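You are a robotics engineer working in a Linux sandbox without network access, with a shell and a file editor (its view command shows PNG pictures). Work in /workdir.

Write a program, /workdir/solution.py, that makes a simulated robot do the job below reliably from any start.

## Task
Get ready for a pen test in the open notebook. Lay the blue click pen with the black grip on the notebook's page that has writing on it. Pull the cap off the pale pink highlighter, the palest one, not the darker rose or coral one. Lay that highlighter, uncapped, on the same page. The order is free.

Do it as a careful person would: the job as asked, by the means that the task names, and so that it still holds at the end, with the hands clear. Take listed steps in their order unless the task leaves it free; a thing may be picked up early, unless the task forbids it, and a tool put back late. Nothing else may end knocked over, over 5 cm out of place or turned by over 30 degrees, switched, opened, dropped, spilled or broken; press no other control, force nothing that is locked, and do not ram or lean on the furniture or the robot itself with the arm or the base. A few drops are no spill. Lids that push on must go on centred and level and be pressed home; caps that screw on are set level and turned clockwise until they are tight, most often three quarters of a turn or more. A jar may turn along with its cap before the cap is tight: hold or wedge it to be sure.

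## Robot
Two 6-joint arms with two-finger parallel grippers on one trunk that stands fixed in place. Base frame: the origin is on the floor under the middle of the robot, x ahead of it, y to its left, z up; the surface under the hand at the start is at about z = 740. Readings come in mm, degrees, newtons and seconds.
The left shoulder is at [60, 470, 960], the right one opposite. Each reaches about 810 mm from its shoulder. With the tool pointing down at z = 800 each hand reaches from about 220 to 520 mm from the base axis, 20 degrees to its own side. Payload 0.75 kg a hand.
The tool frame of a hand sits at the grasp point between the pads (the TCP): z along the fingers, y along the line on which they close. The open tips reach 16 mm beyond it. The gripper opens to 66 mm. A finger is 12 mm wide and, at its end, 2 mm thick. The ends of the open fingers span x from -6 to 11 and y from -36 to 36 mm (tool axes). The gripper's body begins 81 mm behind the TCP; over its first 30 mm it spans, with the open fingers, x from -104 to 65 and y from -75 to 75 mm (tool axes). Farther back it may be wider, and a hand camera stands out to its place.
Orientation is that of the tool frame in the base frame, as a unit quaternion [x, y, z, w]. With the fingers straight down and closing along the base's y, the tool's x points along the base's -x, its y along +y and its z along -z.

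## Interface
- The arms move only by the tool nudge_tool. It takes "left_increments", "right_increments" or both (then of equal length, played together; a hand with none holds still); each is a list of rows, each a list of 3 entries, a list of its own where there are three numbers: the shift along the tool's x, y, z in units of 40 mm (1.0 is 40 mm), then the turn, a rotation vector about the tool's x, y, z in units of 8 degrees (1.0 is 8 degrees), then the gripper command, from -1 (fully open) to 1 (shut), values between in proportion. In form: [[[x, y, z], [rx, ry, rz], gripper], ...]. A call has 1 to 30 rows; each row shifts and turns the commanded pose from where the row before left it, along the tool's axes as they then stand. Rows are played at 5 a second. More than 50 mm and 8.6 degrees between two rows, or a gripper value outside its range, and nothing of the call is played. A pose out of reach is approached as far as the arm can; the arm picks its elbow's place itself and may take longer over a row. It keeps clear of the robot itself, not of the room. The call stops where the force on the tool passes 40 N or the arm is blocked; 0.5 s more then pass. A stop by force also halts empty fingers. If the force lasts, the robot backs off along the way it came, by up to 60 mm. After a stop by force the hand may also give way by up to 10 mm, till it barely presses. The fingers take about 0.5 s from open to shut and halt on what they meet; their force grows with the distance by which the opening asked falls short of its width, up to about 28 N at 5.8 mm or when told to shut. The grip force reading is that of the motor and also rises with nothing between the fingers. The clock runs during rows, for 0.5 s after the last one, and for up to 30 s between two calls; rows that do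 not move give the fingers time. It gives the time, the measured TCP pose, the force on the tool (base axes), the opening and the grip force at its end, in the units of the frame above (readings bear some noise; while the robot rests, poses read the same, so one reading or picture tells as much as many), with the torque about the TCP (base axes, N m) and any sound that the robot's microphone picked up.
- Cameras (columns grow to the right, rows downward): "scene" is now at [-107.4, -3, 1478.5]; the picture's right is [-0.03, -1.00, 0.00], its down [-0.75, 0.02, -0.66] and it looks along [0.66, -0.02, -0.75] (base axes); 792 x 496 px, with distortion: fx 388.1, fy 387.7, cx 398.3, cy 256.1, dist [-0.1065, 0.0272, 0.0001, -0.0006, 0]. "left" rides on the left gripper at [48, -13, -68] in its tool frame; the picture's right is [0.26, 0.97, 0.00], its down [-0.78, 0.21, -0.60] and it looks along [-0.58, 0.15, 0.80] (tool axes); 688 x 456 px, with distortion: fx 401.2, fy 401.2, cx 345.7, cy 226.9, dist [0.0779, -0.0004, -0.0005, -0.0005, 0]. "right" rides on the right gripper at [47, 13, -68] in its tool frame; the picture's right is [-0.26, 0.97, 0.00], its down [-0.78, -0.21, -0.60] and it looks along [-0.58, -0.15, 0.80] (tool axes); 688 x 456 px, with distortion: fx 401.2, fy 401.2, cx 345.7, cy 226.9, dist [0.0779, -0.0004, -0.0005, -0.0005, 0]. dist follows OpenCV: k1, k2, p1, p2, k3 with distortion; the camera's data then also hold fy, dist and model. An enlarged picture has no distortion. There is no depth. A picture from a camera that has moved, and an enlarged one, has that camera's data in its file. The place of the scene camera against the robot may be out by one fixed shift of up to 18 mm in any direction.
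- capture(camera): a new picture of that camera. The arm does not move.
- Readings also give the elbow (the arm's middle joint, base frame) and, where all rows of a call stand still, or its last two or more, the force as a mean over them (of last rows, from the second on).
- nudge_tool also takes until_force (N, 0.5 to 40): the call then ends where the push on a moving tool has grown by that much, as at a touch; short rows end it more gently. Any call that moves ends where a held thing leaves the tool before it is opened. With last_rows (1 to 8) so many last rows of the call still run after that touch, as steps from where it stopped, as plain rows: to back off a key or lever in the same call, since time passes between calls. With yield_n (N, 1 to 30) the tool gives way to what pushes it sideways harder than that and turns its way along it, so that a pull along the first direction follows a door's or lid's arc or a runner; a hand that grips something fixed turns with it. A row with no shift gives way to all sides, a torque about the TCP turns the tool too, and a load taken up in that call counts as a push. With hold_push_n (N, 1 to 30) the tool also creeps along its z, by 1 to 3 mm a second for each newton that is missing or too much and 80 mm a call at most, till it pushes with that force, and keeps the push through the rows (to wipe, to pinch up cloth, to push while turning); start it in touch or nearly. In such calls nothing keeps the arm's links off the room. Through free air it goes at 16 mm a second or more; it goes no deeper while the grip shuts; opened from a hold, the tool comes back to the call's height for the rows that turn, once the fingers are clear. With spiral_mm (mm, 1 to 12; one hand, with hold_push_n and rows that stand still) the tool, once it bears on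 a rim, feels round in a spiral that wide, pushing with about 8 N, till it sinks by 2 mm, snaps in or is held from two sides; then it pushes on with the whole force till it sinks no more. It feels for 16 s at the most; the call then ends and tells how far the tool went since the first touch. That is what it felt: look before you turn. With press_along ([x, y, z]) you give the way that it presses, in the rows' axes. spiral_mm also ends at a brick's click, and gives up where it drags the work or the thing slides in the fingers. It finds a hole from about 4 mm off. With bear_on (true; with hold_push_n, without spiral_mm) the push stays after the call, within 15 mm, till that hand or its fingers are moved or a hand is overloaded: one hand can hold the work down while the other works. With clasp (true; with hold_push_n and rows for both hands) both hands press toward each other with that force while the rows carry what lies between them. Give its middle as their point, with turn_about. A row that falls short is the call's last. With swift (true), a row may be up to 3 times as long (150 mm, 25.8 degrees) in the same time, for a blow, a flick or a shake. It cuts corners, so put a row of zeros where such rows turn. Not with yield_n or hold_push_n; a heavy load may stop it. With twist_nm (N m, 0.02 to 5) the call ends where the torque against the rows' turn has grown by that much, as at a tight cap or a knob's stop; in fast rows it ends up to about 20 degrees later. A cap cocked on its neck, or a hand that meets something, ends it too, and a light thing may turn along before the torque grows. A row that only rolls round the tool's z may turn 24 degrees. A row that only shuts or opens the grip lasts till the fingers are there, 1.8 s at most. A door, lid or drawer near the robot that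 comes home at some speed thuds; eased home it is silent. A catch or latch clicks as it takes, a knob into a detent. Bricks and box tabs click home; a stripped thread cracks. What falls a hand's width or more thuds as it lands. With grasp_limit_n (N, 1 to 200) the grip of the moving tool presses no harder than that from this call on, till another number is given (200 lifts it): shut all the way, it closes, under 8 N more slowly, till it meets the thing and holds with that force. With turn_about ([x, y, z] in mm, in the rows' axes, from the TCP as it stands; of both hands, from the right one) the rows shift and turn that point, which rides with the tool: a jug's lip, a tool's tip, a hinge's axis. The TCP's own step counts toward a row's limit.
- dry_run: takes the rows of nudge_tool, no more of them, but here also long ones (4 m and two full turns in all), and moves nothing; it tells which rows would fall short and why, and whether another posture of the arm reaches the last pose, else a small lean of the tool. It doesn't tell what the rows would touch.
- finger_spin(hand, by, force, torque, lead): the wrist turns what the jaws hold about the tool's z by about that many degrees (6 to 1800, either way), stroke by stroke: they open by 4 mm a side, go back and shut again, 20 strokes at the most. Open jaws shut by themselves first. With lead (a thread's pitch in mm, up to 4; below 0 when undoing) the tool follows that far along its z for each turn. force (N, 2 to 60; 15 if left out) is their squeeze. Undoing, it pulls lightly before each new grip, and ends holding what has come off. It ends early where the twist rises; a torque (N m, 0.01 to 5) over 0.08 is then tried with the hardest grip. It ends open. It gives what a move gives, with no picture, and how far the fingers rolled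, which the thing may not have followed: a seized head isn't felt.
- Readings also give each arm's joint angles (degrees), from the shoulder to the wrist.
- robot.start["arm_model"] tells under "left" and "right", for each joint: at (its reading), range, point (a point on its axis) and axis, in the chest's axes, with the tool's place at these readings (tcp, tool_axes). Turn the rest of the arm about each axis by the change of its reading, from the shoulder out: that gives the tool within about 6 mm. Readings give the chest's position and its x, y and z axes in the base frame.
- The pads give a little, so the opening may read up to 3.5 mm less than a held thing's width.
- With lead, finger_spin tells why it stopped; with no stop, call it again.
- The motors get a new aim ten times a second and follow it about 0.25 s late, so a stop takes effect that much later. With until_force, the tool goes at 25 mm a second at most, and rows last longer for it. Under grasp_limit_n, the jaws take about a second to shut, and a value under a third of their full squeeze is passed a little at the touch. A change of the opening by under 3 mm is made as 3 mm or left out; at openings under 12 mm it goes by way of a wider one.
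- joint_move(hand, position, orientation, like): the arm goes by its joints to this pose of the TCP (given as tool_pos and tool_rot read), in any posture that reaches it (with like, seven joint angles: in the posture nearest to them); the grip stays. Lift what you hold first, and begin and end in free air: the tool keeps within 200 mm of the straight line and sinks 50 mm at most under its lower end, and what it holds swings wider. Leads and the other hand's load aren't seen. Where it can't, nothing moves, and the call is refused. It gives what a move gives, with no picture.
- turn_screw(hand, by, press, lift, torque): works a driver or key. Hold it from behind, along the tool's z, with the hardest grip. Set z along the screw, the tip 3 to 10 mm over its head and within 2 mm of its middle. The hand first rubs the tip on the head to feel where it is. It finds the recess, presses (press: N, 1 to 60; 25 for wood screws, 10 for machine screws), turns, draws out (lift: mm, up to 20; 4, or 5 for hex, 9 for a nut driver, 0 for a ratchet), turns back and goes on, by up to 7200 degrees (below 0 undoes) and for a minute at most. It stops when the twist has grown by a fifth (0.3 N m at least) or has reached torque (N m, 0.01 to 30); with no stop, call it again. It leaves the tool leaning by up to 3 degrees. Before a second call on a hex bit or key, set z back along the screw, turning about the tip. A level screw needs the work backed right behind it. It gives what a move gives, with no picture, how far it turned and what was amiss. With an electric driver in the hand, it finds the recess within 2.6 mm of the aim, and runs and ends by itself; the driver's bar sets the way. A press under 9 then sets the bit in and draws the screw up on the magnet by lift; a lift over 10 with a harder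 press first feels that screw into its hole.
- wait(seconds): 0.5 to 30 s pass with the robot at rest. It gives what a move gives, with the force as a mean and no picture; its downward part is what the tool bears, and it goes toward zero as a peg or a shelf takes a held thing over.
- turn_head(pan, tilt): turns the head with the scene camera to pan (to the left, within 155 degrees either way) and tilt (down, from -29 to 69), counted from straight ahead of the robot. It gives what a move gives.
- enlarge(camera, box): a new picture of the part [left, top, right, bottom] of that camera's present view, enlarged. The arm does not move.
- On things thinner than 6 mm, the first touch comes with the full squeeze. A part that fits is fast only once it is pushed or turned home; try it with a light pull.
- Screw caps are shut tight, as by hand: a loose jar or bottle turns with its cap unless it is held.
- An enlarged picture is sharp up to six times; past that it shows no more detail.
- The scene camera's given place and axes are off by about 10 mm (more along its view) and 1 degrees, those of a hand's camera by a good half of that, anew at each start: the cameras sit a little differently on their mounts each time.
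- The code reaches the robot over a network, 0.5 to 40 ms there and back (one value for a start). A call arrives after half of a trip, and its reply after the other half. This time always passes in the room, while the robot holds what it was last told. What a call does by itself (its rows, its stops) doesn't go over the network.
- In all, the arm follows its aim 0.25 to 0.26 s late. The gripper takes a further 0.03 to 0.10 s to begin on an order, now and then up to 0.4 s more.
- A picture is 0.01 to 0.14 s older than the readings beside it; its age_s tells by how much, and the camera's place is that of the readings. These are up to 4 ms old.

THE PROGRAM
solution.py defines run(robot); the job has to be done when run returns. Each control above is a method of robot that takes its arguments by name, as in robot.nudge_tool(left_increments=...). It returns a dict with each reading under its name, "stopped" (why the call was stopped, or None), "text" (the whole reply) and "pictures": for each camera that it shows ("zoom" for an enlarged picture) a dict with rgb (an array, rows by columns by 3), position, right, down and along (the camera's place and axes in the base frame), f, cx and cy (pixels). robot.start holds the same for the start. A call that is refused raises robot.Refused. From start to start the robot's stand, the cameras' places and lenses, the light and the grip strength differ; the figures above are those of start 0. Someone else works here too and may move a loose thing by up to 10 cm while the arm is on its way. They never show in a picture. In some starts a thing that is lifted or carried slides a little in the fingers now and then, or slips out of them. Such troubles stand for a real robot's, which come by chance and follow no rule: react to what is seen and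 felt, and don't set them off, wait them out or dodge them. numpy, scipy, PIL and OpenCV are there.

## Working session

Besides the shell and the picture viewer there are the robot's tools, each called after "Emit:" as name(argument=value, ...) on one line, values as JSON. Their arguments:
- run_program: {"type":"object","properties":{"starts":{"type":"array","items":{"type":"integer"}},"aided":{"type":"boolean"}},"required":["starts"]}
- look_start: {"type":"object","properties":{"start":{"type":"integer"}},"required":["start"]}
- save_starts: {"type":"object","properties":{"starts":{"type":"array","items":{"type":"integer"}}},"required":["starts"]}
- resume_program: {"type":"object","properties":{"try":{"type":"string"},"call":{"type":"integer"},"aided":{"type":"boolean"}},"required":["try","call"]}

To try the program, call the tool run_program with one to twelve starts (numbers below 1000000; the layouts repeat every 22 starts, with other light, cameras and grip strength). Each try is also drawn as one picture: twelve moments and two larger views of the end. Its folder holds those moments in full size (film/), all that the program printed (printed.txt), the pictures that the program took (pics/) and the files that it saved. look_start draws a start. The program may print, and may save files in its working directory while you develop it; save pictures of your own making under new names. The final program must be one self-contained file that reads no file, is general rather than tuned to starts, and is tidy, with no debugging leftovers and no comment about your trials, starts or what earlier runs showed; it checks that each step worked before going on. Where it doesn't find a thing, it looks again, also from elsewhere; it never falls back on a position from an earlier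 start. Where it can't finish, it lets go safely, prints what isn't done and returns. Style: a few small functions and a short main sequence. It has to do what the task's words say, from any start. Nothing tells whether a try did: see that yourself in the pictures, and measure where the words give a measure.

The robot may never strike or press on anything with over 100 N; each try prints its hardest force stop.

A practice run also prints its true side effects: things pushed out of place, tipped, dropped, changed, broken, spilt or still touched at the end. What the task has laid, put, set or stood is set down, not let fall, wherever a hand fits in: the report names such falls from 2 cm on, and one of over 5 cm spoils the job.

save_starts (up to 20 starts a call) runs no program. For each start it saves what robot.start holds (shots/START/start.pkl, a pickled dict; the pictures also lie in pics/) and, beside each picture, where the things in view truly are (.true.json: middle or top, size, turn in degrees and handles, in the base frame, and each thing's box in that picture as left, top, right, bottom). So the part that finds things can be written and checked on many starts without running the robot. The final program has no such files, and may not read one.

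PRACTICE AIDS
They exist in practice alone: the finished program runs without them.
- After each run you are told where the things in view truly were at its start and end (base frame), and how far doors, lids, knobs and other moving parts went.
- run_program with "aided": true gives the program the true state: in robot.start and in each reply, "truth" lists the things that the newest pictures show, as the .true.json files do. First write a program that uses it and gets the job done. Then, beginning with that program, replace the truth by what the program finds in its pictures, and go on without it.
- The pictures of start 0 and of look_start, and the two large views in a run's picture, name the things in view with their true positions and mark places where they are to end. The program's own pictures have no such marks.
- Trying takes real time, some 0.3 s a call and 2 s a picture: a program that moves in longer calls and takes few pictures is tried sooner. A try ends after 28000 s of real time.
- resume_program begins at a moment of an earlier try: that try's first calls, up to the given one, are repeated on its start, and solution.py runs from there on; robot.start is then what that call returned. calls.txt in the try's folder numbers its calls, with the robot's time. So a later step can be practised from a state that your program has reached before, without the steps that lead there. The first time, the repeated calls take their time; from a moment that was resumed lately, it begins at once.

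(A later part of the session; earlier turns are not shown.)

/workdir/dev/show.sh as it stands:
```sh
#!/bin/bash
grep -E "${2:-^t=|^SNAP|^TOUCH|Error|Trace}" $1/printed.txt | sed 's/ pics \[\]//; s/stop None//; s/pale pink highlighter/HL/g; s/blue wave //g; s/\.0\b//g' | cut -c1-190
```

Emit:
run_program(starts=[0,1,13,17,20,6], aided=true)

```text
start 0: the program ran to its end; ended at 142 s after 156 calls; force stops 0; side effects: pale pink highlighter was let fall 2 cm into its place; picture: runs/007_start0/film.png
truly, at the start (base frame, mm): blue wave pen middle [365.0, 1.0, 745.0], turned -90.0 degrees; notebook's left page top [554.0, -50.0, 753.0], turned -81.0 degrees; pale pink highlighter middle [408.0, 100.0, 745.0], turned -90.0 degrees; pale pink highlighter cap middle [351.0, 100.0, 745.0], turned -90.0 degrees; blue wave pen clip middle [409.0, 6.0, 747.0], turned to -0.0 degrees (shut 0.0, open 12.0); blue wave pen button middle [434.0, 0.0, 744.0], slid to -0.0 (shut 0.0, open 5.0); raised right page middle [605.0, -177.0, 786.0], its own corners [[493.0, -133.0, 753.0], [514.0, -258.0, 802.0], [716.0, -227.0, 802.0], [698.0, -101.0, 753.0]], 96% lying open; red felt pen cap middle [577.0, -386.0, 861.0], turned 78.0 degrees; notebook cover middle [606.0, -193.0, 742.0], turned to 180.0 degrees (shut 0.0, open 180.0); brown felt pen cap middle [588.0, -377.0, 861.0], turned -12.0 degrees; coral felt pen cap middle [545.0, 105.0, 746.0], turned -87.0 degrees; white postcard middle [550.0, 300.0, 740.0], turned -84.0 degrees; rose highlighter cap middle [541.0, 86.0, 746.0], turned -83.0 degrees; blossom notebook middle [584.0, -46.0, 747.0], turned -81.0 degrees; pink gel pen button middle [559.0, -422.0, 872.0], slid to -0.0 (shut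 0.0, open 5.0); lilac propelling pencil clip middle [556.0, -424.0, 847.0], turned to -0.0 degrees (shut 0.0, open 12.0)
truly, at the end (base frame, mm): blue wave pen middle [560.0, -17.0, 758.0], turned -56.0 degrees; notebook's left page top [553.0, -50.0, 753.0], turned -81.0 degrees; pale pink highlighter middle [555.0, -60.0, 759.0], turned 140.0 degrees; blue felt pen cap middle [568.0, -436.0, 861.0], turned 79.0 degrees; grey felt pen cap middle [568.0, -450.0, 861.0], turned 167.0 degrees; blossom pen pouch middle [580.0, -410.0, 800.0]; pale pink highlighter cap middle [329.0, 63.0, 745.0], turned -141.0 degrees; black ballpoint pen middle [588.0, -429.0, 805.0], turned 89.0 degrees; raised right page middle [603.0, -177.0, 786.0], its own corners [[491.0, -132.0, 753.0], [512.0, -258.0, 801.0], [715.0, -227.0, 801.0], [697.0, -101.0, 753.0]], 95% lying open; notebook cover middle [604.0, -193.0, 742.0], turned to 180.0 degrees (shut 0.0, open 180.0); coaster middle [540.0, -570.0, 743.0], turned -90.0 degrees; blossom notebook middle [583.0, -45.0, 747.0], turned -81.0 degrees; coral felt pen cap middle [545.0, 105.0, 746.0], turned -87.0 degrees; rose highlighter cap middle [541.0, 86.0, 746.0], turned -83.0 degrees; white postcard middle [550.0, 300.0, 740.0], turned -84.0 degrees; tumbler lid middle [720.0, -570.0, 879.0], turned -70.0 degrees
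truly, parts that move: blue wave pen clip turns from 0 (shut) to 12 (open) degrees: -0 at the start, -0 to -0 on the way, -0 at the end; blue wave pen button slides from 0 (shut) to 5 (open) mm: -0 at the start, -0 to -0 on the way, -0 at the end; notebook cover turns from 0 (shut) to 180 (open) degrees: 180 at the start, 180 to 180 on the way, 180 at the end; pink gel pen button slides from 0 (shut) to 5 (open) mm: -0 at the start, -0 to -0 on the way, -0 at the end; lilac propelling pencil clip turns from 0 (shut) to 12 (open) degrees: -0 at the start, -0 to -0 on the way, -0 at the end; lilac propelling pencil button slides from 0 (shut) to 5 (open) mm: -0 at the start, -0 to -0 on the way, -0 at the end; brown gel pen tip slides from 0 (shut) to 4 (open) mm: -0 at the start, -0 to -0 on the way, -0 at the end; brown gel pen clip turns from 0 (shut) to 12 (open) degrees: -0 at the start, -0 to -0 on the way, -0 at the end
 -13.6   3.2] w 5.9 
t=120.5 right aim [534.4 -78.2 769.6  13. ] err [-8.7 71.1  4.6 36.9 -1.6 -0. ] F [-16.7 -15.8   3.8] w 5.9 
t=121.7 right aim [ 543.1 -149.3  769.6   13. ] err [29.7 92.3  2.8 36.8 -1.8 -0. ] F [-18.7 -13.9   4.7] w 5.9 
t=122.6 right aim [ 504.8 -170.4  769.6   13. ] err [ 48.4  72.6 -13.6  37.1  -3.3   0.4] F [18.2 12.1 -6.5] w 5.9 
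t=123.3 right aim [ 486.  -150.8  769.6   13. ] err [ 42.4  55.2 -13.5  36.9  -3.5   0.5] F [16.5 10.7 -8.3] w 5.9 
SNAP bodyover [([564.0, -24.0, 758.0], -72.0, 89), ([554.0, -61.0, 781.0], 139.0, 86), ([329.0, 63.0, 745.0], -141.0, 90)] [583.0, -45.0, 747.0]
t=124.1 right aim [ 486.  -150.8  767.1   13. ] err [ 41.7  55.1 -11.3  36.8  -3.3   0.4] F [16.2 11.1 -6.5] w 5.9 
t=124.8 right aim [ 486.  -150.8  764.6   13. ] err [41.9 55.7 -8.8 36.6 -3.   0.3] F [15.5  9.4 -4.1] w 5.9 
t=125.6 right aim [ 486.  -150.8  762.1   13. ] err [41.8 56.4 -5.8 36.8 -2.9  0.3] F [ 9.   5.9 -2.1] w 5.9 
t=126.3 right aim [ 486.  -150.8  759.6   13. ] err [41.9 56.8 -3.4 36.9 -2.6  0.3] F [10.5  7.6 -2.9] w 5.9 
t=127.1 right aim [ 486.  -150.8  757.1   13. ] err [42.5 57.2 -0.4 36.8 -2.3  0.3] F [ 9.6  6.1 -1. ] w 5.9 
t=127.8 right aim [ 486.  -150.8  754.6   13. ] err [42.9 57.5  2.4 36.8 -2.2  0.3] F [0.4 0.2 1.8] w 5.9 
t=128.5 right aim [ 486.  -150.8  752.1   13. ] err [43.7 58.5  5.6 36.8 -1.8  0.2] F [4.7 3.3 2.8] w 5.9 
t=129.3 right aim [ 486.  -150.8  749.6   13. ] err [44.6 59.   8.5 36.8 -1.5  0.1] F [4.6 3.5 3.5] w 5.9 
TOUCH right 755.585008717375 [756.1 755.8 755.8 756.3 756.1 756.7 757.  757.7 758.1] lag 8.5 [4.6 3.5 3.5] [ 3.8 13.6]
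t=130.0 right aim [ 486.  -150.8  760.1   13. ] err [42.8 57.1 -3.5 36.8 -2.3  0.2] F [ 2.8  2.2 -2.3] w 5.9 
t=131.9 right aim [ 486.  -150.8  760.1   13. ] err [42.6 57.3 -3.5 37.  -2.3  0.1] F [ 4.7  2.5 -2.4] w 30.4 
SNAP bodyopen [([560.0, -17.0, 758.0], -56.0, 89), ([555.0, -60.0, 759.0], 140.0, 90), ([329.0, 63.0, 745.0], -141.0, 90)] [583.0, -45.0, 747.0]
t=133.7 right aim [ 486.  -150.8  842.6   13. ] err [ 40.2  55.9 -19.4  36.8  -3.9   0.4] F [-2.1 -0.9 -8.5] w 30.4 
t=135.9 right aim [ 300.  -290.   872.6    0. ] err [165.5 -20.2  -1.   36.9  -2.6   0.4] F [13.9  5.9 -4.3] w 66.0 
SNAP survey2 [([560.0, -17.0, 758.0], -56.0, 89), ([555.0, -60.0, 759.0], 140.0, 90), ([329.0, 63.0, 745.0], -141.0, 90)] [583.0, -45.0, 747.0]
SNAP hl2 [([560.0, -17.0, 758.0], -56.0, 89), ([555.0, -60.0, 759.0], 140.0, 90), ([329.0, 63.0, 745.0], -141.0, 90)] [583.0, -45.0, 747.0]

start 1: the program ran to its end; ended at 179 s after 197 calls; force stops 0; side effects: none; picture: runs/007_start1/film.png
truly, at the start (base frame, mm): blue wave pen middle [314.0, -49.0, 745.0], turned -90.0 degrees; notebook's left page top [504.0, -100.0, 753.0], turned -81.0 degrees; pale pink highlighter middle [358.0, 50.0, 745.0], turned -90.0 degrees; coral felt pen cap middle [495.0, 55.0, 746.0], turned -87.0 degrees; rose highlighter cap middle [491.0, 36.0, 746.0], turned -83.0 degrees; brown gel pen tip middle [471.0, 4.0, 746.0], slid to -0.0 (shut 0.0, open 4.0); pale pink highlighter cap middle [301.0, 50.0, 745.0], turned -90.0 degrees; blue wave pen clip middle [359.0, -43.0, 747.0], turned to -0.0 degrees (shut 0.0, open 12.0); brown gel pen middle [530.0, 13.0, 745.0], turned -81.0 degrees; blue wave pen button middle [384.0, -50.0, 744.0], slid to -0.0 (shut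 0.0, open 5.0); rose highlighter middle [547.0, 43.0, 745.0], turned -83.0 degrees; coral felt pen middle [551.0, 58.0, 745.0], turned -87.0 degrees; brown gel pen clip middle [566.0, 15.0, 748.0], turned to -0.0 degrees (shut 0.0, open 12.0); white postcard middle [500.0, 250.0, 740.0], turned -84.0 degrees; brown gel pen button middle [599.0, 25.0, 744.0], slid to -0.0 (shut 0.0, open 5.0); blossom notebook middle [534.0, -96.0, 747.0], turned -81.0 degrees
truly, at the end (base frame, mm): blue wave pen middle [511.0, -82.0, 758.0], turned -70.0 degrees; notebook's left page top [504.0, -100.0, 753.0], turned -81.0 degrees; pale pink highlighter middle [358.0, 55.0, 745.0], turned -89.0 degrees; pale pink highlighter cap middle [301.0, 54.0, 745.0], turned -89.0 degrees; white postcard middle [500.0, 250.0, 740.0], turned -84.0 degrees; pink postcard middle [490.0, 430.0, 740.0], turned -95.0 degrees; coral felt pen cap middle [495.0, 55.0, 746.0], turned -87.0 degrees; rose highlighter cap middle [491.0, 36.0, 746.0], turned -83.0 degrees; sticker sheet middle [500.0, 570.0, 740.0], turned -90.0 degrees; coral felt pen middle [551.0, 58.0, 745.0], turned -87.0 degrees; rose puffy sticker middle [495.0, 582.0, 741.0], turned -90.0 degrees; rose highlighter middle [547.0, 43.0, 745.0], turned -83.0 degrees; brown gel pen middle [530.0, 13.0, 745.0], turned -81.0 degrees; rubber stamp middle [640.0, 430.0, 779.0], turned -82.0 degrees; eraser middle [640.0, 160.0, 746.0], turned -20.0 degrees
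truly, parts that move: brown gel pen tip slides from 0 (shut) to 4 (open) mm: -0 at the start, -0 to -0 on the way, -0 at the end; blue wave pen clip turns from 0 (shut) to 12 (open) degrees: -0 at the start, -0 to -0 on the way, -0 at the end; blue wave pen button slides from 0 (shut) to 5 (open) mm: -0 at the start, -0 to -0 on the way, -0 at the end; brown gel pen clip turns from 0 (shut) to 12 (open) degrees: -0 at the start, -0 to -0 on the way, -0 at the end; brown gel pen button slides from 0 (shut) to 5 (open) mm: -0 at the start, -0 to -0 on the way, -0 at the end; notebook cover turns from 0 (shut) to 180 (open) degrees: 180 at the start, 180 to 180 on the way, 180 at the end; clear gel pen button slides from 0 (shut) to 5 (open) mm: -0 at the start, -0 to -0 on the way, -0 at the end; pink gel pen button slides from 0 (shut) to 5 (open) mm: -0 at the start, -0 to -0 on the way, -0 at the end
] F [-0.2 11.8 -8.7] w 0.0 
t=153.8 right aim [ 484.4 -128.2  803.2   13. ] err [-298.9  -87.1   28.6  -34.5   11.6    0.1] F [-3.4  6.6  7.8] w 0.0 
t=156.5 right aim [783.3 -41.  803.2  13. ] err [-314.1 -271.8   83.   -34.6   10.3    0.3] F [-10.3  -6.5   2.2] w 0.0 
t=158.4 right aim [798.6 143.6 803.2  13. ] err [-211.  -317.    91.5  -34.7   10.2    0.2] F [-14.5 -14.1   0.6] w 0.0 
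t=159.7 right aim [695.4 188.8 803.2  13. ] err [-163.4 -266.6   78.1  -34.4   10.3   -0.1] F [-15.4 -20.8  -0.3] w 0.0 
SNAP bodyover [([511.0, -82.0, 758.0], -70.0, 89), ([358.0, 55.0, 745.0], -89.0, 90), ([301.0, 54.0, 745.0], -89.0, 90)] [534.0, -96.0, 747.0]
t=160.8 right aim [671.6 163.6 800.7  13. ] err [-173.7 -249.8   49.7  -34.9    9.8   -2. ] F [14.5 21.5 -3.6] w 0.0 
t=161.5 right aim [664.8 142.6 798.2  13. ] err [-183.8 -240.6   50.3  -34.8    9.7   -1.8] F [13.9 19.2 -6.3] w 0.0 
t=162.2 right aim [666.5 127.5 795.7  13. ] err [-193.8 -237.8   51.4  -34.6    9.7   -1.7] F [10.2 17.8 -6.1] w 0.0 
t=162.9 right aim [672.4 118.6 793.2  13. ] err [-200.7 -238.8   52.1  -34.6    9.8   -1.7] F [10.4 17.9 -6.1] w 0.0 
t=163.6 right aim [678.7 114.6 790.7  13. ] err [-204.1 -242.8   52.6  -34.6    9.7   -1.7] F [10.8 17.2 -5.7] w 0.0 
t=164.3 right aim [683.6 114.6 788.2  13. ] err [-204.1 -245.9   55.   -34.8    9.8   -1.4] F [ 9.7 15.2 -6. ] w 0.0 
t=165.1 right aim [686.1 116.2 785.7  13. ] err [-204.1 -249.1   57.3  -34.9    9.7   -1.4] F [-1.8 -0.5 -3.5] w 0.0 
TOUCH right 789.1919378090404 [881.3 850.4 848.5 847.1 845.3 843.3 843.2 843. ] lag 57.3 [-1.8 -0.5 -3.5] [2.4 4.7]
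t=166.0 right aim [686.1 116.2 845.   13. ] err [-210.  -246.5   51.1  -34.6    9.8   -2. ] F [ 0.4 -1.2 -7.8] w 0.0 
t=167.9 right aim [686.1 116.2 845.   13. ] err [-210.6 -246.3   51.7  -34.6    9.8   -2. ] F [-0.1  1.  -7.7] w 30.2 
SNAP bodyopen [([511.0, -82.0, 758.0], -70.0, 89), ([358.0, 55.0, 745.0], -89.0, 90), ([301.0, 54.0, 745.0], -89.0, 90)] [534.0, -96.0, 747.0]
t=169.1 right aim [686.1 116.2 876.2  13. ] err [-214.9 -243.3   48.6  -34.8    9.9   -2. ] F [ 0.8  0.2 -8.6] w 30.2 
t=173.4 right aim [ 300.  -290.   906.2    0. ] err [-368.8   47.4  -15.8  -34.3   11.4    3.1] F [ 7.1 -8.6 -0.3] w 66.0 
SNAP survey2 [([511.0, -82.0, 758.0], -70.0, 89), ([358.0, 55.0, 745.0], -89.0, 90), ([301.0, 54.0, 745.0], -89.0, 90)] [534.0, -96.0, 747.0]
SNAP hl2 [([511.0, -82.0, 758.0], -70.0, 89), ([358.0, 55.0, 745.0], -89.0, 90), ([301.0, 54.0, 745.0], -89.0, 90)] [534.0, -96.0, 747.0]

start 13: the program crashed; ended at 4 s after 3 calls; force stops 0; side effects: none; picture: runs/007_start13/film.png
truly, at the start (base frame, mm): blue wave pen middle [315.0, -49.0, 745.0], turned -90.0 degrees; notebook's left page top [504.0, -100.0, 753.0], turned -81.0 degrees; pale pink highlighter middle [357.0, 50.0, 745.0], turned -90.0 degrees; coral felt pen cap middle [495.0, 55.0, 746.0], turned -87.0 degrees; rose highlighter cap middle [491.0, 36.0, 746.0], turned -83.0 degrees; brown gel pen tip middle [471.0, 4.0, 746.0], slid to -0.0 (shut 0.0, open 4.0); pale pink highlighter cap middle [301.0, 50.0, 745.0], turned -90.0 degrees; raised right page middle [555.0, -227.0, 786.0], its own corners [[443.0, -183.0, 753.0], [464.0, -308.0, 802.0], [666.0, -276.0, 802.0], [648.0, -151.0, 753.0]], 96% lying open; blue wave pen clip middle [359.0, -43.0, 747.0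], turned to -0.0 degrees (shut 0.0, open 12.0); brown gel pen middle [530.0, 13.0, 745.0], turned -81.0 degrees; brown felt pen cap middle [538.0, -427.0, 861.0], turned -12.0 degrees; rose highlighter middle [547.0, 43.0, 745.0], turned -83.0 degrees; coral felt pen middle [551.0, 58.0, 745.0], turned -87.0 degrees; red felt pen cap middle [527.0, -436.0, 861.0], turned 78.0 degrees; brown gel pen clip middle [566.0, 15.0, 748.0], turned to -0.0 degrees (shut 0.0, open 12.0); white postcard middle [500.0, 250.0, 740.0], turned -84.0 degrees
truly, at the end (base frame, mm): blue wave pen middle [315.0, -49.0, 745.0], turned -90.0 degrees; notebook's left page top [504.0, -100.0, 753.0], turned -81.0 degrees; pale pink highlighter middle [357.0, 50.0, 745.0], turned -90.0 degrees; white postcard middle [500.0, 250.0, 740.0], turned -84.0 degrees; raised right page middle [555.0, -227.0, 786.0], its own corners [[443.0, -183.0, 753.0], [464.0, -308.0, 802.0], [666.0, -276.0, 802.0], [648.0, -151.0, 753.0]], 96% lying open; pink postcard middle [490.0, 430.0, 740.0], turned -95.0 degrees; pale pink highlighter cap middle [301.0, 50.0, 745.0], turned -90.0 degrees; blue wave pen clip middle [359.0, -43.0, 747.0], turned to -0.0 degrees (shut 0.0, open 12.0); notebook cover middle [556.0, -243.0, 742.0], turned to 180.0 degrees (shut 0.0, open 180.0); blossom pen pouch middle [530.0, -460.0, 800.0]; blossom notebook middle [534.0, -96.0, 747.0], turned -81.0 degrees; coral felt pen cap middle [495.0, 55.0, 746.0], turned -87.0 degrees; rose highlighter cap middle [491.0, 36.0, 746.0], turned -83.0 degrees; lilac puffy sticker middle [465.0, 558.0, 741.0], turned -90.0 degrees; coral felt pen middle [551.0, 58.0, 745.0], turned -87.0 degrees; sticker sheet middle [500.0, 570.0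, 740.0], turned -90.0 degrees
truly, parts that move: brown gel pen tip slides from 0 (shut) to 4 (open) mm: -0 at the start, -0 to -0 on the way, -0 at the end; blue wave pen clip turns from 0 (shut) to 12 (open) degrees: -0 at the start, -0 to -0 on the way, -0 at the end; brown gel pen clip turns from 0 (shut) to 12 (open) degrees: -0 at the start, -0 to -0 on the way, -0 at the end; notebook cover turns from 0 (shut) to 180 (open) degrees: 180 at the start, 180 to 180 on the way, 180 at the end; lilac propelling pencil clip turns from 0 (shut) to 12 (open) degrees: -0 at the start, -0 to -0 on the way, -0 at the end
t=2.2 left aim [300. 290. 870.   0.] err [ 0.  -3.2 -1.8 -0.2 -0.6  0.2] F [ 11.1 -10.8  -3.1] w 66.0 
t=3.9 right aim [ 300. -290.  870.    0.] err [ 1.2 -0.7 -4.1 -0.2 -0.5 -0.2] F [10.6  8.2 -3. ] w 66.0 
Traceback (most recent call last):
  File "solution.py", line 146, in run
    L.park(); R.park(); snap(L,'cal'); snap(R,'cal')
                        ~~~~^^^^^^^^^
  File "solution.py", line 120, in snap
    def snap(arm,tag): rec(tag,arm.robot.capture(camera=arm.name),arm)
                       ~~~^^^^^^^^^^^^^^^^^^^^^^^^^^^^^^^^^^^^^^^^^^^^
  File "solution.py", line 119, in rec
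    print('SNAP',tag,[(T[n]['centre'],T[n]['yaw'],T[n]['tilt']) for n in ('blue wave pen','pale pink highlighter','pale pink highlighter cap') if n in T],T['blossom notebook']['centre'])
                                                                                                                                                          ~^^^^^^^^^^^^^^^^^^^^
KeyError: 'blossom notebook'

start 17: the program ran to its end; ended at 164 s after 178 calls; force stops 2, the hardest at 40 N; side effects: none; picture: runs/007_start17/film.png
truly, at the start (base frame, mm): blue wave pen middle [315.0, 1.0, 745.0], turned -90.0 degrees; notebook's left page top [504.0, -50.0, 753.0], turned -81.0 degrees; pale pink highlighter middle [357.0, 100.0, 745.0], turned -90.0 degrees; white postcard middle [500.0, 300.0, 740.0], turned -84.0 degrees; coral felt pen cap middle [495.0, 105.0, 746.0], turned -87.0 degrees; rose highlighter cap middle [491.0, 86.0, 746.0], turned -83.0 degrees; blue wave pen clip middle [359.0, 7.0, 747.0], turned to -0.0 degrees (shut 0.0, open 12.0); blue wave pen button middle [384.0, 0.0, 744.0], slid to -0.0 (shut 0.0, open 5.0); coral felt pen middle [551.0, 108.0, 745.0], turned -87.0 degrees; pale pink highlighter cap middle [301.0, 100.0, 745.0], turned -90.0 degrees; rose highlighter middle [547.0, 93.0, 745.0], turned -83.0 degrees; brown gel pen middle [530.0, 63.0, 745.0], turned -81.0 degrees; brown gel pen clip middle [566.0, 65.0, 748.0], turned to -0.0 degrees (shut 0.0, open 12.0); eraser middle [640.0, 210.0, 746.0], turned -20.0 degrees; raised right page middle [555.0, -177.0, 786.0], its own corners [[443.0, -133.0, 753.0], [464.0, -258.0, 802.0], [666.0, -226.0, 802.0], [648.0, -101.0, 753.0]], 96% lying open; blossom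 notebook middle [534.0, -46.0, 747.0], turned -81.0 degrees
truly, at the end (base frame, mm): blue wave pen middle [510.0, -36.0, 758.0], turned -74.0 degrees; notebook's left page top [503.0, -49.0, 753.0], turned -81.0 degrees; pale pink highlighter middle [357.0, 100.0, 745.0], turned -91.0 degrees; pale pink highlighter cap middle [301.0, 101.0, 745.0], turned -91.0 degrees; lilac propelling pencil button middle [510.0, -431.0, 874.0], slid to -0.0 (shut 0.0, open 5.0); grey felt pen cap middle [519.0, -450.0, 861.0], turned 167.0 degrees; pink gel pen button middle [509.0, -422.0, 872.0], slid to -0.0 (shut 0.0, open 5.0); blue felt pen cap middle [518.0, -436.0, 861.0], turned 79.0 degrees; lilac propelling pencil clip middle [506.0, -424.0, 847.0], turned to -0.0 degrees (shut 0.0, open 12.0); yellow highlighter cap middle [529.0, -442.0, 861.0], turned -103.0 degrees; white and orange pen button middle [544.0, -433.0, 872.0], slid to -0.0 (shut 0.0, open 5.0); clear gel pen button middle [547.0, -425.0, 870.0], slid to -0.0 (shut 0.0, open 5.0); lilac propelling pencil middle [514.0, -422.0, 805.0], turned -122.0 degrees; red felt pen cap middle [527.0, -386.0, 861.0], turned 78.0 degrees; pink gel pen middle [515.0, -411.0, 805.0], turned -115.0 degrees; coaster middle [490.0, -570.0, 743.0], turned -90.0 degrees
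truly, parts that move: blue wave pen clip turns from 0 (shut) to 12 (open) degrees: -0 at the start, -0 to -0 on the way, -0 at the end; blue wave pen button slides from 0 (shut) to 5 (open) mm: -0 at the start, -0 to -0 on the way, -0 at the end; brown gel pen clip turns from 0 (shut) to 12 (open) degrees: -0 at the start, -0 to -0 on the way, -0 at the end; notebook cover turns from 0 (shut) to 180 (open) degrees: 180 at the start, 180 to 180 on the way, 180 at the end; clear gel pen button slides from 0 (shut) to 5 (open) mm: -0 at the start, -0 to -0 on the way, -0 at the end; clear gel pen clip turns from 0 (shut) to 12 (open) degrees: -0 at the start, -0 to -0 on the way, -0 at the end; brown gel pen tip slides from 0 (shut) to 4 (open) mm: -0 at the start, -0 to -0 on the way, -0 at the end; brown gel pen button slides from 0 (shut) to 5 (open) mm: -0 at the start, -0 to -0 on the way, -0 at the end
 0.4] F [  3.6 -11.9  -8.4] w 61.1 
t=134.4 right aim [405.5 268.5 890.3 137.5] err [  29.4 -236.1  -29.4   -0.7    0.1   -0.8] F [4.2 4.4 0.1] w 0.0 
t=139.3 right aim [405.5 268.5 883.3  13. ] err [  30.6 -237.3  -17.7   -0.6    1.2    1.2] F [ -8.3 -18.3   2.7] w 0.0 
t=142.2 right aim [484.4 -78.2 883.3  13. ] err [  23.  -233.8  -36.8   -0.6    0.     1.1] F [13.2  5.8 -8. ] w 0.0 
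t=143.2 right aim [484.4 -78.2 865.3  13. ] err [  22.7 -233.6  -25.    -0.4    1.7    1.8] F [-11.   -5.3   2.9] w 0.0 
t=145.3 right aim [461.7 155.4 865.3  13. ] err [  25.6 -236.4  -19.2   -0.6    1.5    1.2] F [-10.5 -12.6   2.4] w 0.0 
t=146.0 right aim [458.8 158.3 865.3  13. ] err [  26.6 -236.5  -19.5   -0.7    1.4    1.3] F [ -8.6 -13.3   2.5] w 0.0 
SNAP bodyover [([510.0, -36.0, 758.0], -74.0, 89), ([357.0, 100.0, 745.0], -91.0, 90), ([301.0, 101.0, 745.0], -91.0, 90)] [534.0, -44.0, 747.0]
t=146.8 right aim [458.8 158.3 862.8  13. ] err [  26.2 -236.1  -19.1   -0.8    1.4    1.3] F [ -9.8 -12.5   2.6] w 0.0 
t=147.5 right aim [458.8 158.3 860.3  13. ] err [  26.6 -236.3  -18.7   -1.     1.3    1.1] F [-6.9 -8.8  5. ] w 0.0 
t=148.2 right aim [458.8 158.3 857.8  13. ] err [  26.8 -236.   -18.2   -1.     1.3    1.1] F [-6.3 -6.9  4.8] w 0.0 
t=148.9 right aim [458.8 158.3 855.3  13. ] err [  27.  -235.9  -18.1   -1.     1.3    1.1] F [-7.3 -8.4  4.2] w 0.0 
t=149.6 right aim [458.8 158.3 852.8  13. ] err [  27.  -235.5  -17.9   -1.     1.3    1.1] F [-6.4 -6.9  4.1] w 0.0 
TOUCH right 851.3066363386407 [845.8 843.7 841.6 839.6 837.2 834.9] lag -17.9 [-6.4 -6.9  4.1] [-1.4 -0.9]
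t=150.4 right aim [458.8 158.3 836.9  13. ] err [  28.8 -233.6  -14.5   -1.     1.7    1.5] F [1.5 0.7 5.7] w 0.0 
t=152.5 right aim [458.8 158.3 836.9  13. ] err [  28.9 -233.   -16.2   -1.1    1.8    1.7] F [3.  2.7 4.6] w 30.1 
SNAP bodyopen [([510.0, -36.0, 758.0], -74.0, 89), ([357.0, 100.0, 745.0], -91.0, 90), ([301.0, 101.0, 745.0], -91.0, 90)] [534.0, -44.0, 747.0]
t=154.4 right aim [458.8 158.3 938.3  13. ] err [  23.3 -239.2  -43.2   -0.7   -0.4    0.1] F [-1.5  0.2 -8.7] w 30.1 
t=158.2 right aim [ 300.  -290.   968.3    0. ] err [  18.7 -232.2  -41.    -0.8    0.4    2.5] F [ 5.5 -1.2 -4.1] w 64.0 
SNAP survey2 [([510.0, -36.0, 758.0], -74.0, 89), ([357.0, 100.0, 745.0], -91.0, 90), ([301.0, 101.0, 745.0], -91.0, 90)] [534.0, -44.0, 747.0]
SNAP hl2 [([510.0, -36.0, 758.0], -74.0, 89), ([357.0, 100.0, 745.0], -91.0, 90), ([301.0, 101.0, 745.0], -91.0, 90)] [534.0, -44.0, 747.0]

start 20: the program ran to its end; ended at 167 s after 177 calls; force stops 0; side effects: none; picture: runs/007_start20/film.png
truly, at the start (base frame, mm): blue wave pen middle [315.0, 1.0, 745.0], turned -90.0 degrees; notebook's left page top [504.0, -50.0, 753.0], turned -81.0 degrees; pale pink highlighter middle [358.0, 100.0, 745.0], turned -90.0 degrees; pale pink highlighter cap middle [301.0, 100.0, 745.0], turned -90.0 degrees; coral felt pen cap middle [495.0, 105.0, 746.0], turned -87.0 degrees; rose highlighter cap middle [491.0, 86.0, 746.0], turned -83.0 degrees; blue wave pen clip middle [359.0, 7.0, 747.0], turned to -0.0 degrees (shut 0.0, open 12.0); blue wave pen button middle [384.0, 0.0, 744.0], slid to -0.0 (shut 0.0, open 5.0); white postcard middle [500.0, 300.0, 740.0], turned -84.0 degrees; raised right page middle [555.0, -177.0, 786.0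], its own corners [[443.0, -133.0, 753.0], [464.0, -258.0, 802.0], [666.0, -227.0, 802.0], [648.0, -101.0, 753.0]], 96% lying open; brown gel pen middle [530.0, 63.0, 745.0], turned -81.0 degrees; coral felt pen middle [551.0, 108.0, 745.0], turned -87.0 degrees; rose highlighter middle [547.0, 93.0, 745.0], turned -83.0 degrees; brown gel pen clip middle [566.0, 65.0, 748.0], turned to -0.0 degrees (shut 0.0, open 12.0); blossom notebook middle [534.0, -46.0, 747.0], turned -81.0 degrees; red felt pen cap middle [527.0, -386.0, 861.0], turned 78.0 degrees
truly, at the end (base frame, mm): blue wave pen middle [512.0, -21.0, 758.0], turned -72.0 degrees; notebook's left page top [503.0, -50.0, 753.0], turned -81.0 degrees; pale pink highlighter middle [358.0, 100.0, 745.0], turned -90.0 degrees; pale pink highlighter cap middle [301.0, 100.0, 745.0], turned -90.0 degrees; white postcard middle [500.0, 300.0, 740.0], turned -84.0 degrees; coral felt pen cap middle [495.0, 105.0, 746.0], turned -87.0 degrees; rose highlighter cap middle [491.0, 86.0, 746.0], turned -83.0 degrees; pink postcard middle [490.0, 480.0, 740.0], turned -95.0 degrees; brown gel pen middle [530.0, 63.0, 745.0], turned -81.0 degrees; coral felt pen middle [551.0, 108.0, 745.0], turned -87.0 degrees; rose highlighter middle [547.0, 93.0, 745.0], turned -83.0 degrees; brown gel pen clip middle [566.0, 65.0, 748.0], turned to -0.0 degrees (shut 0.0, open 12.0); blue wave pen clip middle [553.0, -2.0, 757.0], turned to -0.0 degrees (shut 0.0, open 12.0); eraser middle [640.0, 210.0, 746.0], turned -20.0 degrees
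truly, parts that move: blue wave pen clip turns from 0 (shut) to 12 (open) degrees: -0 at the start, -0 to -0 on the way, -0 at the end; blue wave pen button slides from 0 (shut) to 5 (open) mm: -0 at the start, -0 to -0 on the way, -0 at the end; brown gel pen clip turns from 0 (shut) to 12 (open) degrees: -0 at the start, -0 to -0 on the way, -0 at the end; clear gel pen button slides from 0 (shut) to 5 (open) mm: -0 at the start, -0 to -0 on the way, -0 at the end; white and orange pen button slides from 0 (shut) to 5 (open) mm: -0 at the start, -0 to -0 on the way, -0 at the end; clear gel pen clip turns from 0 (shut) to 12 (open) degrees: -0 at the start, -0 to -0 on the way, -0 at the end; notebook cover turns from 0 (shut) to 180 (open) degrees: 180 at the start, 180 to 180 on the way, 180 at the end; brown gel pen tip slides from 0 (shut) to 4 (open) mm: -0 at the start, -0 to -0 on the way, -0 at the end
 -9.1   2. ] w 0.0 
t=144.4 right aim [748.8 235.6 788.2  13. ] err [-137.8 -356.7  100.3  -39.2   13.7   -1.3] F [-21.3 -22.5  -0.9] w 0.0 
t=145.7 right aim [622.3 278.5 788.2  13. ] err [ -36.7 -360.1   80.4  -39.2   13.4   -1.9] F [ 4.2  5.3 -2.1] w 0.0 
SNAP bodyover [([512.0, -21.0, 758.0], -72.0, 89), ([358.0, 100.0, 745.0], -90.0, 90), ([301.0, 100.0, 745.0], -90.0, 90)] [534.0, -46.0, 747.0]
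t=146.7 right aim [571.7 280.3 785.7  13. ] err [ -23.8 -330.9   69.   -38.7   13.4   -2. ] F [ -8. -12.   0.] w 0.0 
t=147.6 right aim [539.9 266.5 783.2  13. ] err [ -25.3 -310.1   47.3  -39.1   13.3   -3.2] F [20.5 33.1 -4.2] w 0.0 
t=148.3 right aim [524.8 249.3 780.7  13. ] err [ -31.9 -296.4   44.8  -39.3   13.4   -2.9] F [15.9 29.1 -6.7] w 0.0 
t=149.1 right aim [520.6 233.8 778.2  13. ] err [ -39.8 -290.8   44.8  -39.3   13.7   -3. ] F [16.3 25.7 -6.6] w 0.0 
t=149.8 right aim [522.4 223.2 775.7  13. ] err [ -46.4 -289.1   45.8  -39.3   13.7   -3. ] F [14.8 24.2 -5.5] w 0.0 
t=150.5 right aim [526.6 217.1 773.2  13. ] err [ -52.2 -289.4   47.   -39.1   13.6   -3. ] F [12.3 22.8 -7. ] w 0.0 
t=151.2 right aim [531.6 214.2 770.7  13. ] err [ -55.1 -292.1   47.3  -39.1   13.6   -3. ] F [12.8 22.9 -7.5] w 0.0 
t=152.0 right aim [535.5 214.1 768.2  13. ] err [ -55.3 -294.3   48.9  -39.1   13.5   -2.9] F [10.9 18.  -6.6] w 0.0 
t=152.7 right aim [537.6 215.1 765.7  13. ] err [ -55.  -296.8   51.5  -39.2   13.6   -2.7] F [ 3.1  9.2 -5.4] w 0.0 
TOUCH right 774.15937066099 [868.6 854.7 830.5 825.5 823.  821.5 820.2 818.  817.1 817.2] lag 51.5 [ 3.1  9.2 -5.4] [1.8 3.6]
t=153.6 right aim [537.6 215.1 819.2  13. ] err [ -64.  -291.7   44.3  -39.    13.8   -3.2] F [-1.  -2.2 -8.1] w 0.0 
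t=155.6 right aim [537.6 215.1 819.2  13. ] err [ -64.9 -291.6   46.3  -39.2   13.8   -3.4] F [ 1.1  1.4 -6.3] w 30.0 
SNAP bodyopen [([512.0, -21.0, 758.0], -72.0, 89), ([358.0, 100.0, 745.0], -90.0, 90), ([301.0, 100.0, 745.0], -90.0, 90)] [534.0, -46.0, 747.0]
t=156.8 right aim [537.6 215.1 861.2  13. ] err [ -72.2 -285.3   43.2  -39.2   13.9   -3.3] F [-0.6 -2.2 -7.7] w 30.0 
t=161.1 right aim [ 300.  -290.   891.2    0. ] err [-329.4  -22.1  -13.   -38.8   15.5    2.7] F [-7.3  9.9  0.1] w 66.0 
SNAP survey2 [([512.0, -21.0, 758.0], -72.0, 89), ([358.0, 100.0, 745.0], -90.0, 90), ([301.0, 100.0, 745.0], -90.0, 90)] [534.0, -46.0, 747.0]
SNAP hl2 [([512.0, -21.0, 758.0], -72.0, 89), ([358.0, 100.0, 745.0], -90.0, 90), ([301.0, 100.0, 745.0], -90.0, 90)] [534.0, -46.0, 747.0]

start 6: the program ran to its end; ended at 142 s after 154 calls; force stops 0; side effects: pale pink highlighter was let fall 3 cm into its place; picture: runs/007_start6/film.png
truly, at the start (base frame, mm): blue wave pen middle [365.0, 1.0, 745.0], turned -90.0 degrees; notebook's left page top [554.0, -50.0, 753.0], turned -81.0 degrees; pale pink highlighter middle [407.0, 100.0, 745.0], turned -90.0 degrees; pale pink highlighter cap middle [351.0, 100.0, 745.0], turned -90.0 degrees; blue wave pen clip middle [409.0, 7.0, 747.0], turned to -0.0 degrees (shut 0.0, open 12.0); white postcard middle [550.0, 300.0, 740.0], turned -84.0 degrees; blue wave pen button middle [434.0, 0.0, 744.0], slid to -0.0 (shut 0.0, open 5.0); coral felt pen cap middle [545.0, 105.0, 746.0], turned -87.0 degrees; rose highlighter cap middle [541.0, 86.0, 746.0], turned -83.0 degrees; coral felt pen middle [601.0, 108.0, 745.0], turned -87.0 degrees; brown gel pen middle [580.0, 63.0, 745.0], turned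 -81.0 degrees; rose highlighter middle [597.0, 93.0, 745.0], turned -83.0 degrees; raised right page middle [605.0, -177.0, 786.0], its own corners [[493.0, -133.0, 753.0], [514.0, -258.0, 802.0], [716.0, -226.0, 802.0], [698.0, -101.0, 753.0]], 96% lying open; blossom notebook middle [584.0, -46.0, 747.0], turned -81.0 degrees; pink postcard middle [540.0, 480.0, 740.0], turned -95.0 degrees; eraser middle [690.0, 210.0, 746.0], turned -20.0 degrees
truly, at the end (base frame, mm): blue wave pen middle [559.0, -14.0, 758.0], turned -73.0 degrees; notebook's left page top [552.0, -41.0, 753.0], turned -83.0 degrees; pale pink highlighter middle [571.0, -58.0, 759.0], turned 105.0 degrees; red felt pen cap middle [577.0, -386.0, 861.0], turned 78.0 degrees; pale pink highlighter cap middle [332.0, 63.0, 745.0], turned -141.0 degrees; blue felt pen cap middle [568.0, -436.0, 861.0], turned 79.0 degrees; yellow highlighter cap middle [579.0, -442.0, 861.0], turned -103.0 degrees; blossom pen pouch middle [580.0, -410.0, 800.0]; raised right page middle [600.0, -169.0, 786.0], its own corners [[489.0, -122.0, 753.0], [507.0, -248.0, 802.0], [710.0, -221.0, 802.0], [696.0, -95.0, 753.0]], 95% lying open; notebook cover middle [601.0, -185.0, 742.0], turned to 180.0 degrees (shut 0.0, open 180.0); coaster middle [540.0, -570.0, 743.0], turned -90.0 degrees; blossom notebook middle [583.0, -37.0, 747.0], turned -83.0 degrees; white postcard middle [550.0, 300.0, 740.0], turned -84.0 degrees; coral felt pen cap middle [545.0, 105.0, 746.0], turned -87.0 degrees; rose highlighter cap middle [541.0, 86.0, 746.0], turned -83.0 degrees; blue wave pen clip middle [600.0, 5.0, 757.0], turned to -0.0 degrees (shut 0.0, open 12.0)
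truly, parts that move: blue wave pen clip turns from 0 (shut) to 12 (open) degrees: -0 at the start, -0 to -0 on the way, -0 at the end; blue wave pen button slides from 0 (shut) to 5 (open) mm: -0 at the start, -0 to -0 on the way, -0 at the end; notebook cover turns from 0 (shut) to 180 (open) degrees: 180 at the start, 180 to 180 on the way, 180 at the end; clear gel pen button slides from 0 (shut) to 5 (open) mm: -0 at the start, -0 to -0 on the way, -0 at the end; white and orange pen button slides from 0 (shut) to 5 (open) mm: -0 at the start, -0 to -0 on the way, -0 at the end; clear gel pen clip turns from 0 (shut) to 12 (open) degrees: -0 at the start, -0 to -0 on the way, -0 at the end; brown gel pen tip slides from 0 (shut) to 4 (open) mm: -0 at the start, -0 to -0 on the way, -0 at the end; brown gel pen clip turns from 0 (shut) to 12 (open) degrees: -0 at the start, -0 to -0 on the way, -0 at the end
 aim [534.2 -78.3 773.9  13. ] err [ 0.7 -0.3  7.9 -0.1  0.   0.1] F [-7.4 -6.9  4.9] w 4.6 
t=120.4 right aim [534.  -78.1 771.4  13. ] err [ 0.2 -1.3  7.  -0.2 -0.1  0.1] F [ -9.7 -11.    5.2] w 4.6 
t=121.2 right aim [534.1 -77.5 768.9  13. ] err [ 1.1 -1.1  6.4 -0.1 -0.1  0. ] F [-10.6 -11.3   5.8] w 4.6 
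t=121.9 right aim [533.7 -77.2 766.4  13. ] err [ 1.7 -0.7  7.1 -0.2  0.   0.2] F [-7.3 -8.4  6.1] w 4.6 
t=122.6 right aim [533.2 -77.3 763.9  13. ] err [ 1.6  0.7  7.9 -0.3  0.   0.3] F [-6.2 -6.2  5.5] w 4.6 
t=123.3 right aim [533.  -78.1 761.4  13. ] err [ 2.4  2.2 10.2 -0.2  0.4  0.4] F [1.3 1.2 4.5] w 4.6 
t=124.0 right aim [532.5 -79.2 758.9  13. ] err [ 2.3  2.2 10.7 -0.1  0.4  0.5] F [1.9 3.4 4.3] w 4.6 
t=124.8 right aim [532.5 -79.2 756.4  13. ] err [ 1.4  1.6  9.  -0.   0.2  0.2] F [-5.8 -4.8  5.3] w 4.6 
t=125.5 right aim [532.5 -79.2 753.9  13. ] err [ 0.8  1.1  7.8 -0.1  0.   0.1] F [-7.7 -7.2  6.2] w 4.6 
t=126.2 right aim [532.5 -79.2 751.4  13. ] err [ 0.6  1.1  7.6 -0.1  0.   0. ] F [-7.8 -6.6  5.9] w 4.6 
t=126.9 right aim [532.5 -79.2 748.9  13. ] err [ 0.3  0.5  6.3 -0.2 -0.1  0.1] F [-10.3 -11.8   5.5] w 4.6 
t=127.6 right aim [532.5 -79.2 746.4  13. ] err [ 0.7  1.2  7.2 -0.1  0.   0.1] F [-9.3 -9.5  6.7] w 4.6 
t=128.4 right aim [532.5 -79.2 743.9  13. ] err [ 1.4  2.   9.7 -0.1  0.3  0.4] F [-2.8 -1.5  4.9] w 4.6 
t=129.1 right aim [532.5 -79.2 741.4  13. ] err [ 1.7  2.  12.  -0.1  0.4  0.3] F [-7.5 -7.8  9. ] w 4.6 
TOUCH right 764.8910073218882 [785.8 783.8 781.8 778.4 775.3 773.5 771.8 771.6 769.6 765.4 761.7 759.  755.2 753.6 753.6 753.4] lag 12.0 [-7.5 -7.8  9. ] [ 0.2 -0.9]
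t=129.8 right aim [532.5 -79.2 755.4  13. ] err [ 0.8  1.7 -1.7  0.4 -0.1  0.1] F [-0.2  0.8 -2.2] w 4.6 
t=131.5 right aim [532.5 -79.2 755.4  13. ] err [ 2.7 -2.8 -1.3 -0.1 -0.5 -0. ] F [ 3.8  3.  -1.5] w 30.1 
SNAP bodyopen [([559.0, -14.0, 758.0], -73.0, 89), ([571.0, -58.0, 759.0], 105.0, 90), ([332.0, 63.0, 745.0], -141.0, 90)] [583.0, -37.0, 747.0]
t=133.5 right aim [532.5 -79.2 851.9  13. ] err [ -1.2  -2.9 -20.6   0.   -2.   -1. ] F [-0.9 -0.3 -8.5] w 30.4 
t=136.2 right aim [ 300.  -290.   881.9    0. ] err [4.  1.7 0.  0.1 0.  0.2] F [10.   7.4 -4.7] w 66.0 
SNAP survey2 [([559.0, -14.0, 758.0], -73.0, 89), ([571.0, -58.0, 759.0], 105.0, 90), ([332.0, 63.0, 745.0], -141.0, 90)] [583.0, -37.0, 747.0]
SNAP hl2 [([559.0, -14.0, 758.0], -73.0, 89), ([571.0, -58.0, 759.0], 105.0, 90), ([332.0, 63.0, 745.0], -141.0, 90)] [583.0, -37.0, 747.0]
```

```bash
cd /workdir; for s in 0 6; do echo == $s; grep -E 'SNAP|TOUCH|stopped' runs/007_start$s/printed.txt | sed 's/\.0\b//g' | cut -c1-200 | tail -n +14; done; echo; grep -n -A12 'SNAP bodyshut' runs/007_start0/printed.txt | cut -c1-250
```

```text
== 0
SNAP survey1 [([564, -24, 758], -72, 89), ([408, 100, 745], -90, 90), ([351, 100, 745], -90, 90)] [584, -44, 747]
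SNAP cap65 [([564, -24, 758], -72, 89), ([408, 100, 745], -90, 90), ([351, 100, 745], -90, 90)] [583, -45, 747]
SNAP cap32 [([564, -24, 758], -72, 89), ([408, 100, 745], -90, 90), ([351, 100, 745], -90, 90)] [583, -45, 747]
TOUCH left 740 [756.  755.  752.1 748.8 746.7 744.4 741.6 739.4 739.3 739.2] lag 9.7 [-11.2  17.   16.6] [-0.3  0.3]
SNAP cap0 [([564, -24, 758], -72, 89), ([408, 100, 745], -90, 90), ([351, 100, 745], -90, 90)] [583, -45, 747]
SNAP capshut [([564, -24, 758], -72, 89), ([408, 100, 745], -88, 90), ([351, 99, 745], -88, 90)] [583, -45, 747]
SNAP hlover [([564, -24, 758], -72, 89), ([370, 5, 770], -142, 88), ([336, 50, 772], -142, 88)] [583, -45, 747]
TOUCH left 739.234258008346 [770.2 766.9 766.5 766.1 766.4] lag 23.2 [-0.9 -1.6  0.6] [0.1 0.4]
SNAP capdown [([564, -24, 758], -72, 89), ([367, 19, 769], -143, 87), ([333, 64, 773], -143, 87)] [583, -45, 747]
SNAP work [([564, -24, 758], -72, 89), ([366, 20, 769], -142, 87), ([332, 65, 772], -142, 87)] [583, -45, 747]
SNAP body65 [([564, -24, 758], -72, 89), ([364, 20, 768], -142, 86), ([329, 65, 772], -142, 86)] [583, -45, 747]
SNAP body32 [([564, -24, 758], -72, 89), ([364, 20, 768], -142, 86), ([329, 65, 772], -142, 86)] [583, -45, 747]
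TOUCH right 741.0179201572893 [755.3 754.2 753.6 752.2 749.5 747.6 746.  742.7 742.7 742.7 742.6] lag 14.6 [-14.  -15.4  16.4] [0.3 0.1]
SNAP body0 [([564, -24, 758], -72, 89), ([364, 21, 768], -142, 86), ([329, 65, 772], -142, 86)] [583, -45, 747]
SNAP bodyshut [([564, -24, 758], -72, 89), ([362, 19, 768], -143, 86), ([329, 65, 772], -143, 86)] [583, -45, 747]
SNAP pulled [([564, -24, 758], -72, 89), ([393, -22, 784], -144, 83), ([319, 67, 795], -142, 82)] [583, -45, 747]
SNAP capover [([564, -24, 758], -72, 89), ([393, -22, 784], -144, 83), ([318, 66, 777], -142, 85)] [583, -45, 747]
TOUCH left 739.234258008346 [772.4 772.8 771.6 768.5 765.2 761.9 758.  755.4 752.6 750.1 747.6 744.5 742.4 740.9 740.5 740.4] lag 24.7 [-7.8 12.7 14.9] [-3.4  3.8]
SNAP capopen [([564, -24, 758], -72, 89), ([392, -22, 784], -144, 83), ([329, 63, 745], -141, 90)] [583, -45, 747]
SNAP bodyover [([564, -24, 758], -72, 89), ([554, -61, 781], 139, 86), ([329, 63, 745], -141, 90)] [583, -45, 747]
TOUCH right 755.585008717375 [756.1 755.8 755.8 756.3 756.1 756.7 757.  757.7 758.1] lag 8.5 [4.6 3.5 3.5] [ 3.8 13.6]
SNAP bodyopen [([560, -17, 758], -56, 89), ([555, -60, 759], 140, 90), ([329, 63, 745], -141, 90)] [583, -45, 747]
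SNAP survey2 [([560, -17, 758], -56, 89), ([555, -60, 759], 140, 90), ([329, 63, 745], -141, 90)] [583, -45, 747]
SNAP hl2 [([560, -17, 758], -56, 89), ([555, -60, 759], 140, 90), ([329, 63, 745], -141, 90)] [583, -45, 747]
== 6
SNAP survey1 [([559, -19, 758], -72, 89), ([407, 100, 745], -90, 90), ([351, 100, 745], -90, 90)] [583, -42, 747]
SNAP cap65 [([559, -19, 758], -72, 89), ([407, 100, 745], -90, 90), ([351, 100, 745], -90, 90)] [583, -42, 747]
SNAP cap32 [([559, -19, 758], -72, 89), ([407, 100, 745], -90, 90), ([351, 100, 745], -90, 90)] [583, -42, 747]
TOUCH left 740 [755.4 755.5 753.2 751.1 747.7 745.9 743.1 740.7 740.6 740.6] lag 11.1 [-1.5 -0.5 10.3] [0.3 0.2]
SNAP cap0 [([559, -19, 758], -72, 89), ([407, 100, 745], -90, 90), ([351, 100, 745], -90, 90)] [583, -42, 747]
SNAP capshut [([559, -19, 758], -72, 89), ([407, 108, 746], -86, 90), ([351, 105, 746], -86, 90)] [583, -42, 747]
SNAP hlover [([559, -19, 758], -72, 89), ([376, 6, 774], -140, 89), ([340, 49, 775], -140, 89)] [583, -42, 747]
TOUCH left 740.6348597504228 [770.7 768.7 766.9 765.9 766.5] lag 21.9 [-1.7 -2.4  1.4] [1.3 0.7]
SNAP capdown [([559, -19, 758], -72, 89), ([372, 19, 774], -141, 88), ([337, 63, 776], -141, 88)] [583, -42, 747]
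SNAP work [([559, -19, 758], -72, 89), ([372, 19, 774], -141, 88), ([337, 63, 776], -141, 88)] [583, -42, 747]
SNAP body65 [([559, -19, 758], -72, 89), ([369, 19, 773], -141, 88), ([334, 63, 775], -141, 88)] [583, -42, 747]
SNAP body32 [([559, -19, 758], -72, 89), ([369, 19, 773], -141, 88), ([334, 63, 775], -141, 88)] [583, -42, 747]
TOUCH right 734.118352570808 [752.2 752.  751.9 751.9] lag 13.3 [14.8  4.7  9. ] [-3.2  0.6]
SNAP body0 [([559, -19, 758], -72, 89), ([369, 19, 773], -141, 88), ([334, 63, 775], -141, 88)] [583, -42, 747]
SNAP bodyshut [([559, -19, 758], -72, 89), ([362, 14, 773], -145, 88), ([330, 61, 775], -145, 88)] [583, -42, 747]
SNAP pulled [([559, -19, 758], -72, 89), ([385, -23, 792], -142, 86), ([322, 66, 799], -142, 86)] [583, -42, 747]
SNAP capover [([559, -19, 758], -72, 89), ([385, -23, 792], -141, 86), ([325, 63, 783], -141, 90)] [583, -42, 747]
TOUCH left 740.6348597504228 [775.9 773.5 771.5 770.2 768.  764.6 762.9 759.6 756.1 751.6 748.8 746.5 744.3 741.5 739.7 738.4 738.3 738. ] lag 25.9 [-6.8  9.9 14.2] [-4. -0.]
SNAP capopen [([559, -19, 758], -72, 89), ([385, -23, 792], -141, 86), ([332, 63, 745], -141, 90)] [583, -42, 747]
SNAP bodyover [([559, -19, 758], -72, 89), ([570, -59, 824], 101, 79), ([332, 63, 745], -141, 90)] [583, -42, 747]
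TOUCH right 764.8910073218882 [785.8 783.8 781.8 778.4 775.3 773.5 771.8 771.6 769.6 765.4 761.7 759.  755.2 753.6 753.6 753.4] lag 12 [-7.5 -7.8  9. ] [ 0.2 -0.9]
SNAP bodyopen [([559, -14, 758], -73, 89), ([571, -58, 759], 105, 90), ([332, 63, 745], -141, 90)] [583, -37, 747]
SNAP survey2 [([559, -14, 758], -73, 89), ([571, -58, 759], 105, 90), ([332, 63, 745], -141, 90)] [583, -37, 747]
SNAP hl2 [([559, -14, 758], -73, 89), ([571, -58, 759], 105, 90), ([332, 63, 745], -141, 90)] [583, -37, 747]

108:SNAP bodyshut [([564.0, -24.0, 758.0], -72.0, 89), ([362.0, 19.0, 768.0], -143.0, 86), ([329.0, 65.0, 772.0], -143.0, 86)] [583.0, -45.0, 747.0]
109-t=88.3 left aim [323.   48.5 788.4 -90. ] err [ 5.7 15.4 -3.9 35.2 -2.3  0.8] F [  0.7  -0.1 -13.1] w 10.2 
110-t=88.3 right aim [386.  -13.8 764.6 128. ] err [ -0.9  -0.4 -10.3  -0.2   0.    1. ] F [ 9.5 10.6 -5.1] w 5.9 
111-t=89.7 left aim [318.1  54.8 788.4 -90. ] err [ 9.9  8.2  4.9 35.9 -1.2  0.7] F [  8.5 -13.1  -7.9] w 10.2 
112-t=89.7 right aim [402.6 -35.1 764.6 128. ] err [-0.4  1.3 -7.5 -0.2  0.   0.5] F [12.2 10.8 -5.7] w 5.9 
113-t=91.0 left aim [313.2  61.1 788.4 -90. ] err [ 7.3  4.   3.8 36.1 -1.4  0.8] F [  8.  -13.4  -8. ] w 10.2 
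114-t=91.0 right aim [419.2 -56.4 764.6 128. ] err [-0.8  0.6 -8.3 -0.2 -0.   0.6] F [ 8.8  7.3 -5. ] w 5.9 
115-SNAP pulled [([564.0, -24.0, 758.0], -72.0, 89), ([393.0, -22.0, 784.0], -144.0, 83), ([319.0, 67.0, 795.0], -142.0, 82)] [583.0, -45.0, 747.0]
116-t=92.4 left aim [320.5  65.1 753.2 -90. ] err [ 6.2  0.4 23.7 36.3  0.2  0.2] F [-1.  -1.4  1.5] w 10.2 
117-t=93.3 left aim [314.2  64.7 753.2 -90. ] err [ 8.2 -2.  23.2 36.3  0.7  0.1] F [0.7 0.5 1.3] w 10.2 
118-t=94.0 left aim [312.2  67.1 753.2 -90. ] err [ 7.2 -4.6 21.8 36.   0.7  0.3] F [ 2.9 -0.5  0. ] w 10.2 
119-t=94.7 left aim [313.3  69.7 753.2 -90. ] err [ 3.8 -3.8 19.2 35.9  0.3  0.3] F [ 3.  -2.5 -0.2] w 10.2 
120-SNAP capover [([564.0, -24.0, 758.0], -72.0, 89), ([393.0, -22.0, 784.0], -144.0, 83), ([318.0, 66.0, 777.0], -142.0, 85)] [583.0, -45.0, 747.0]
```

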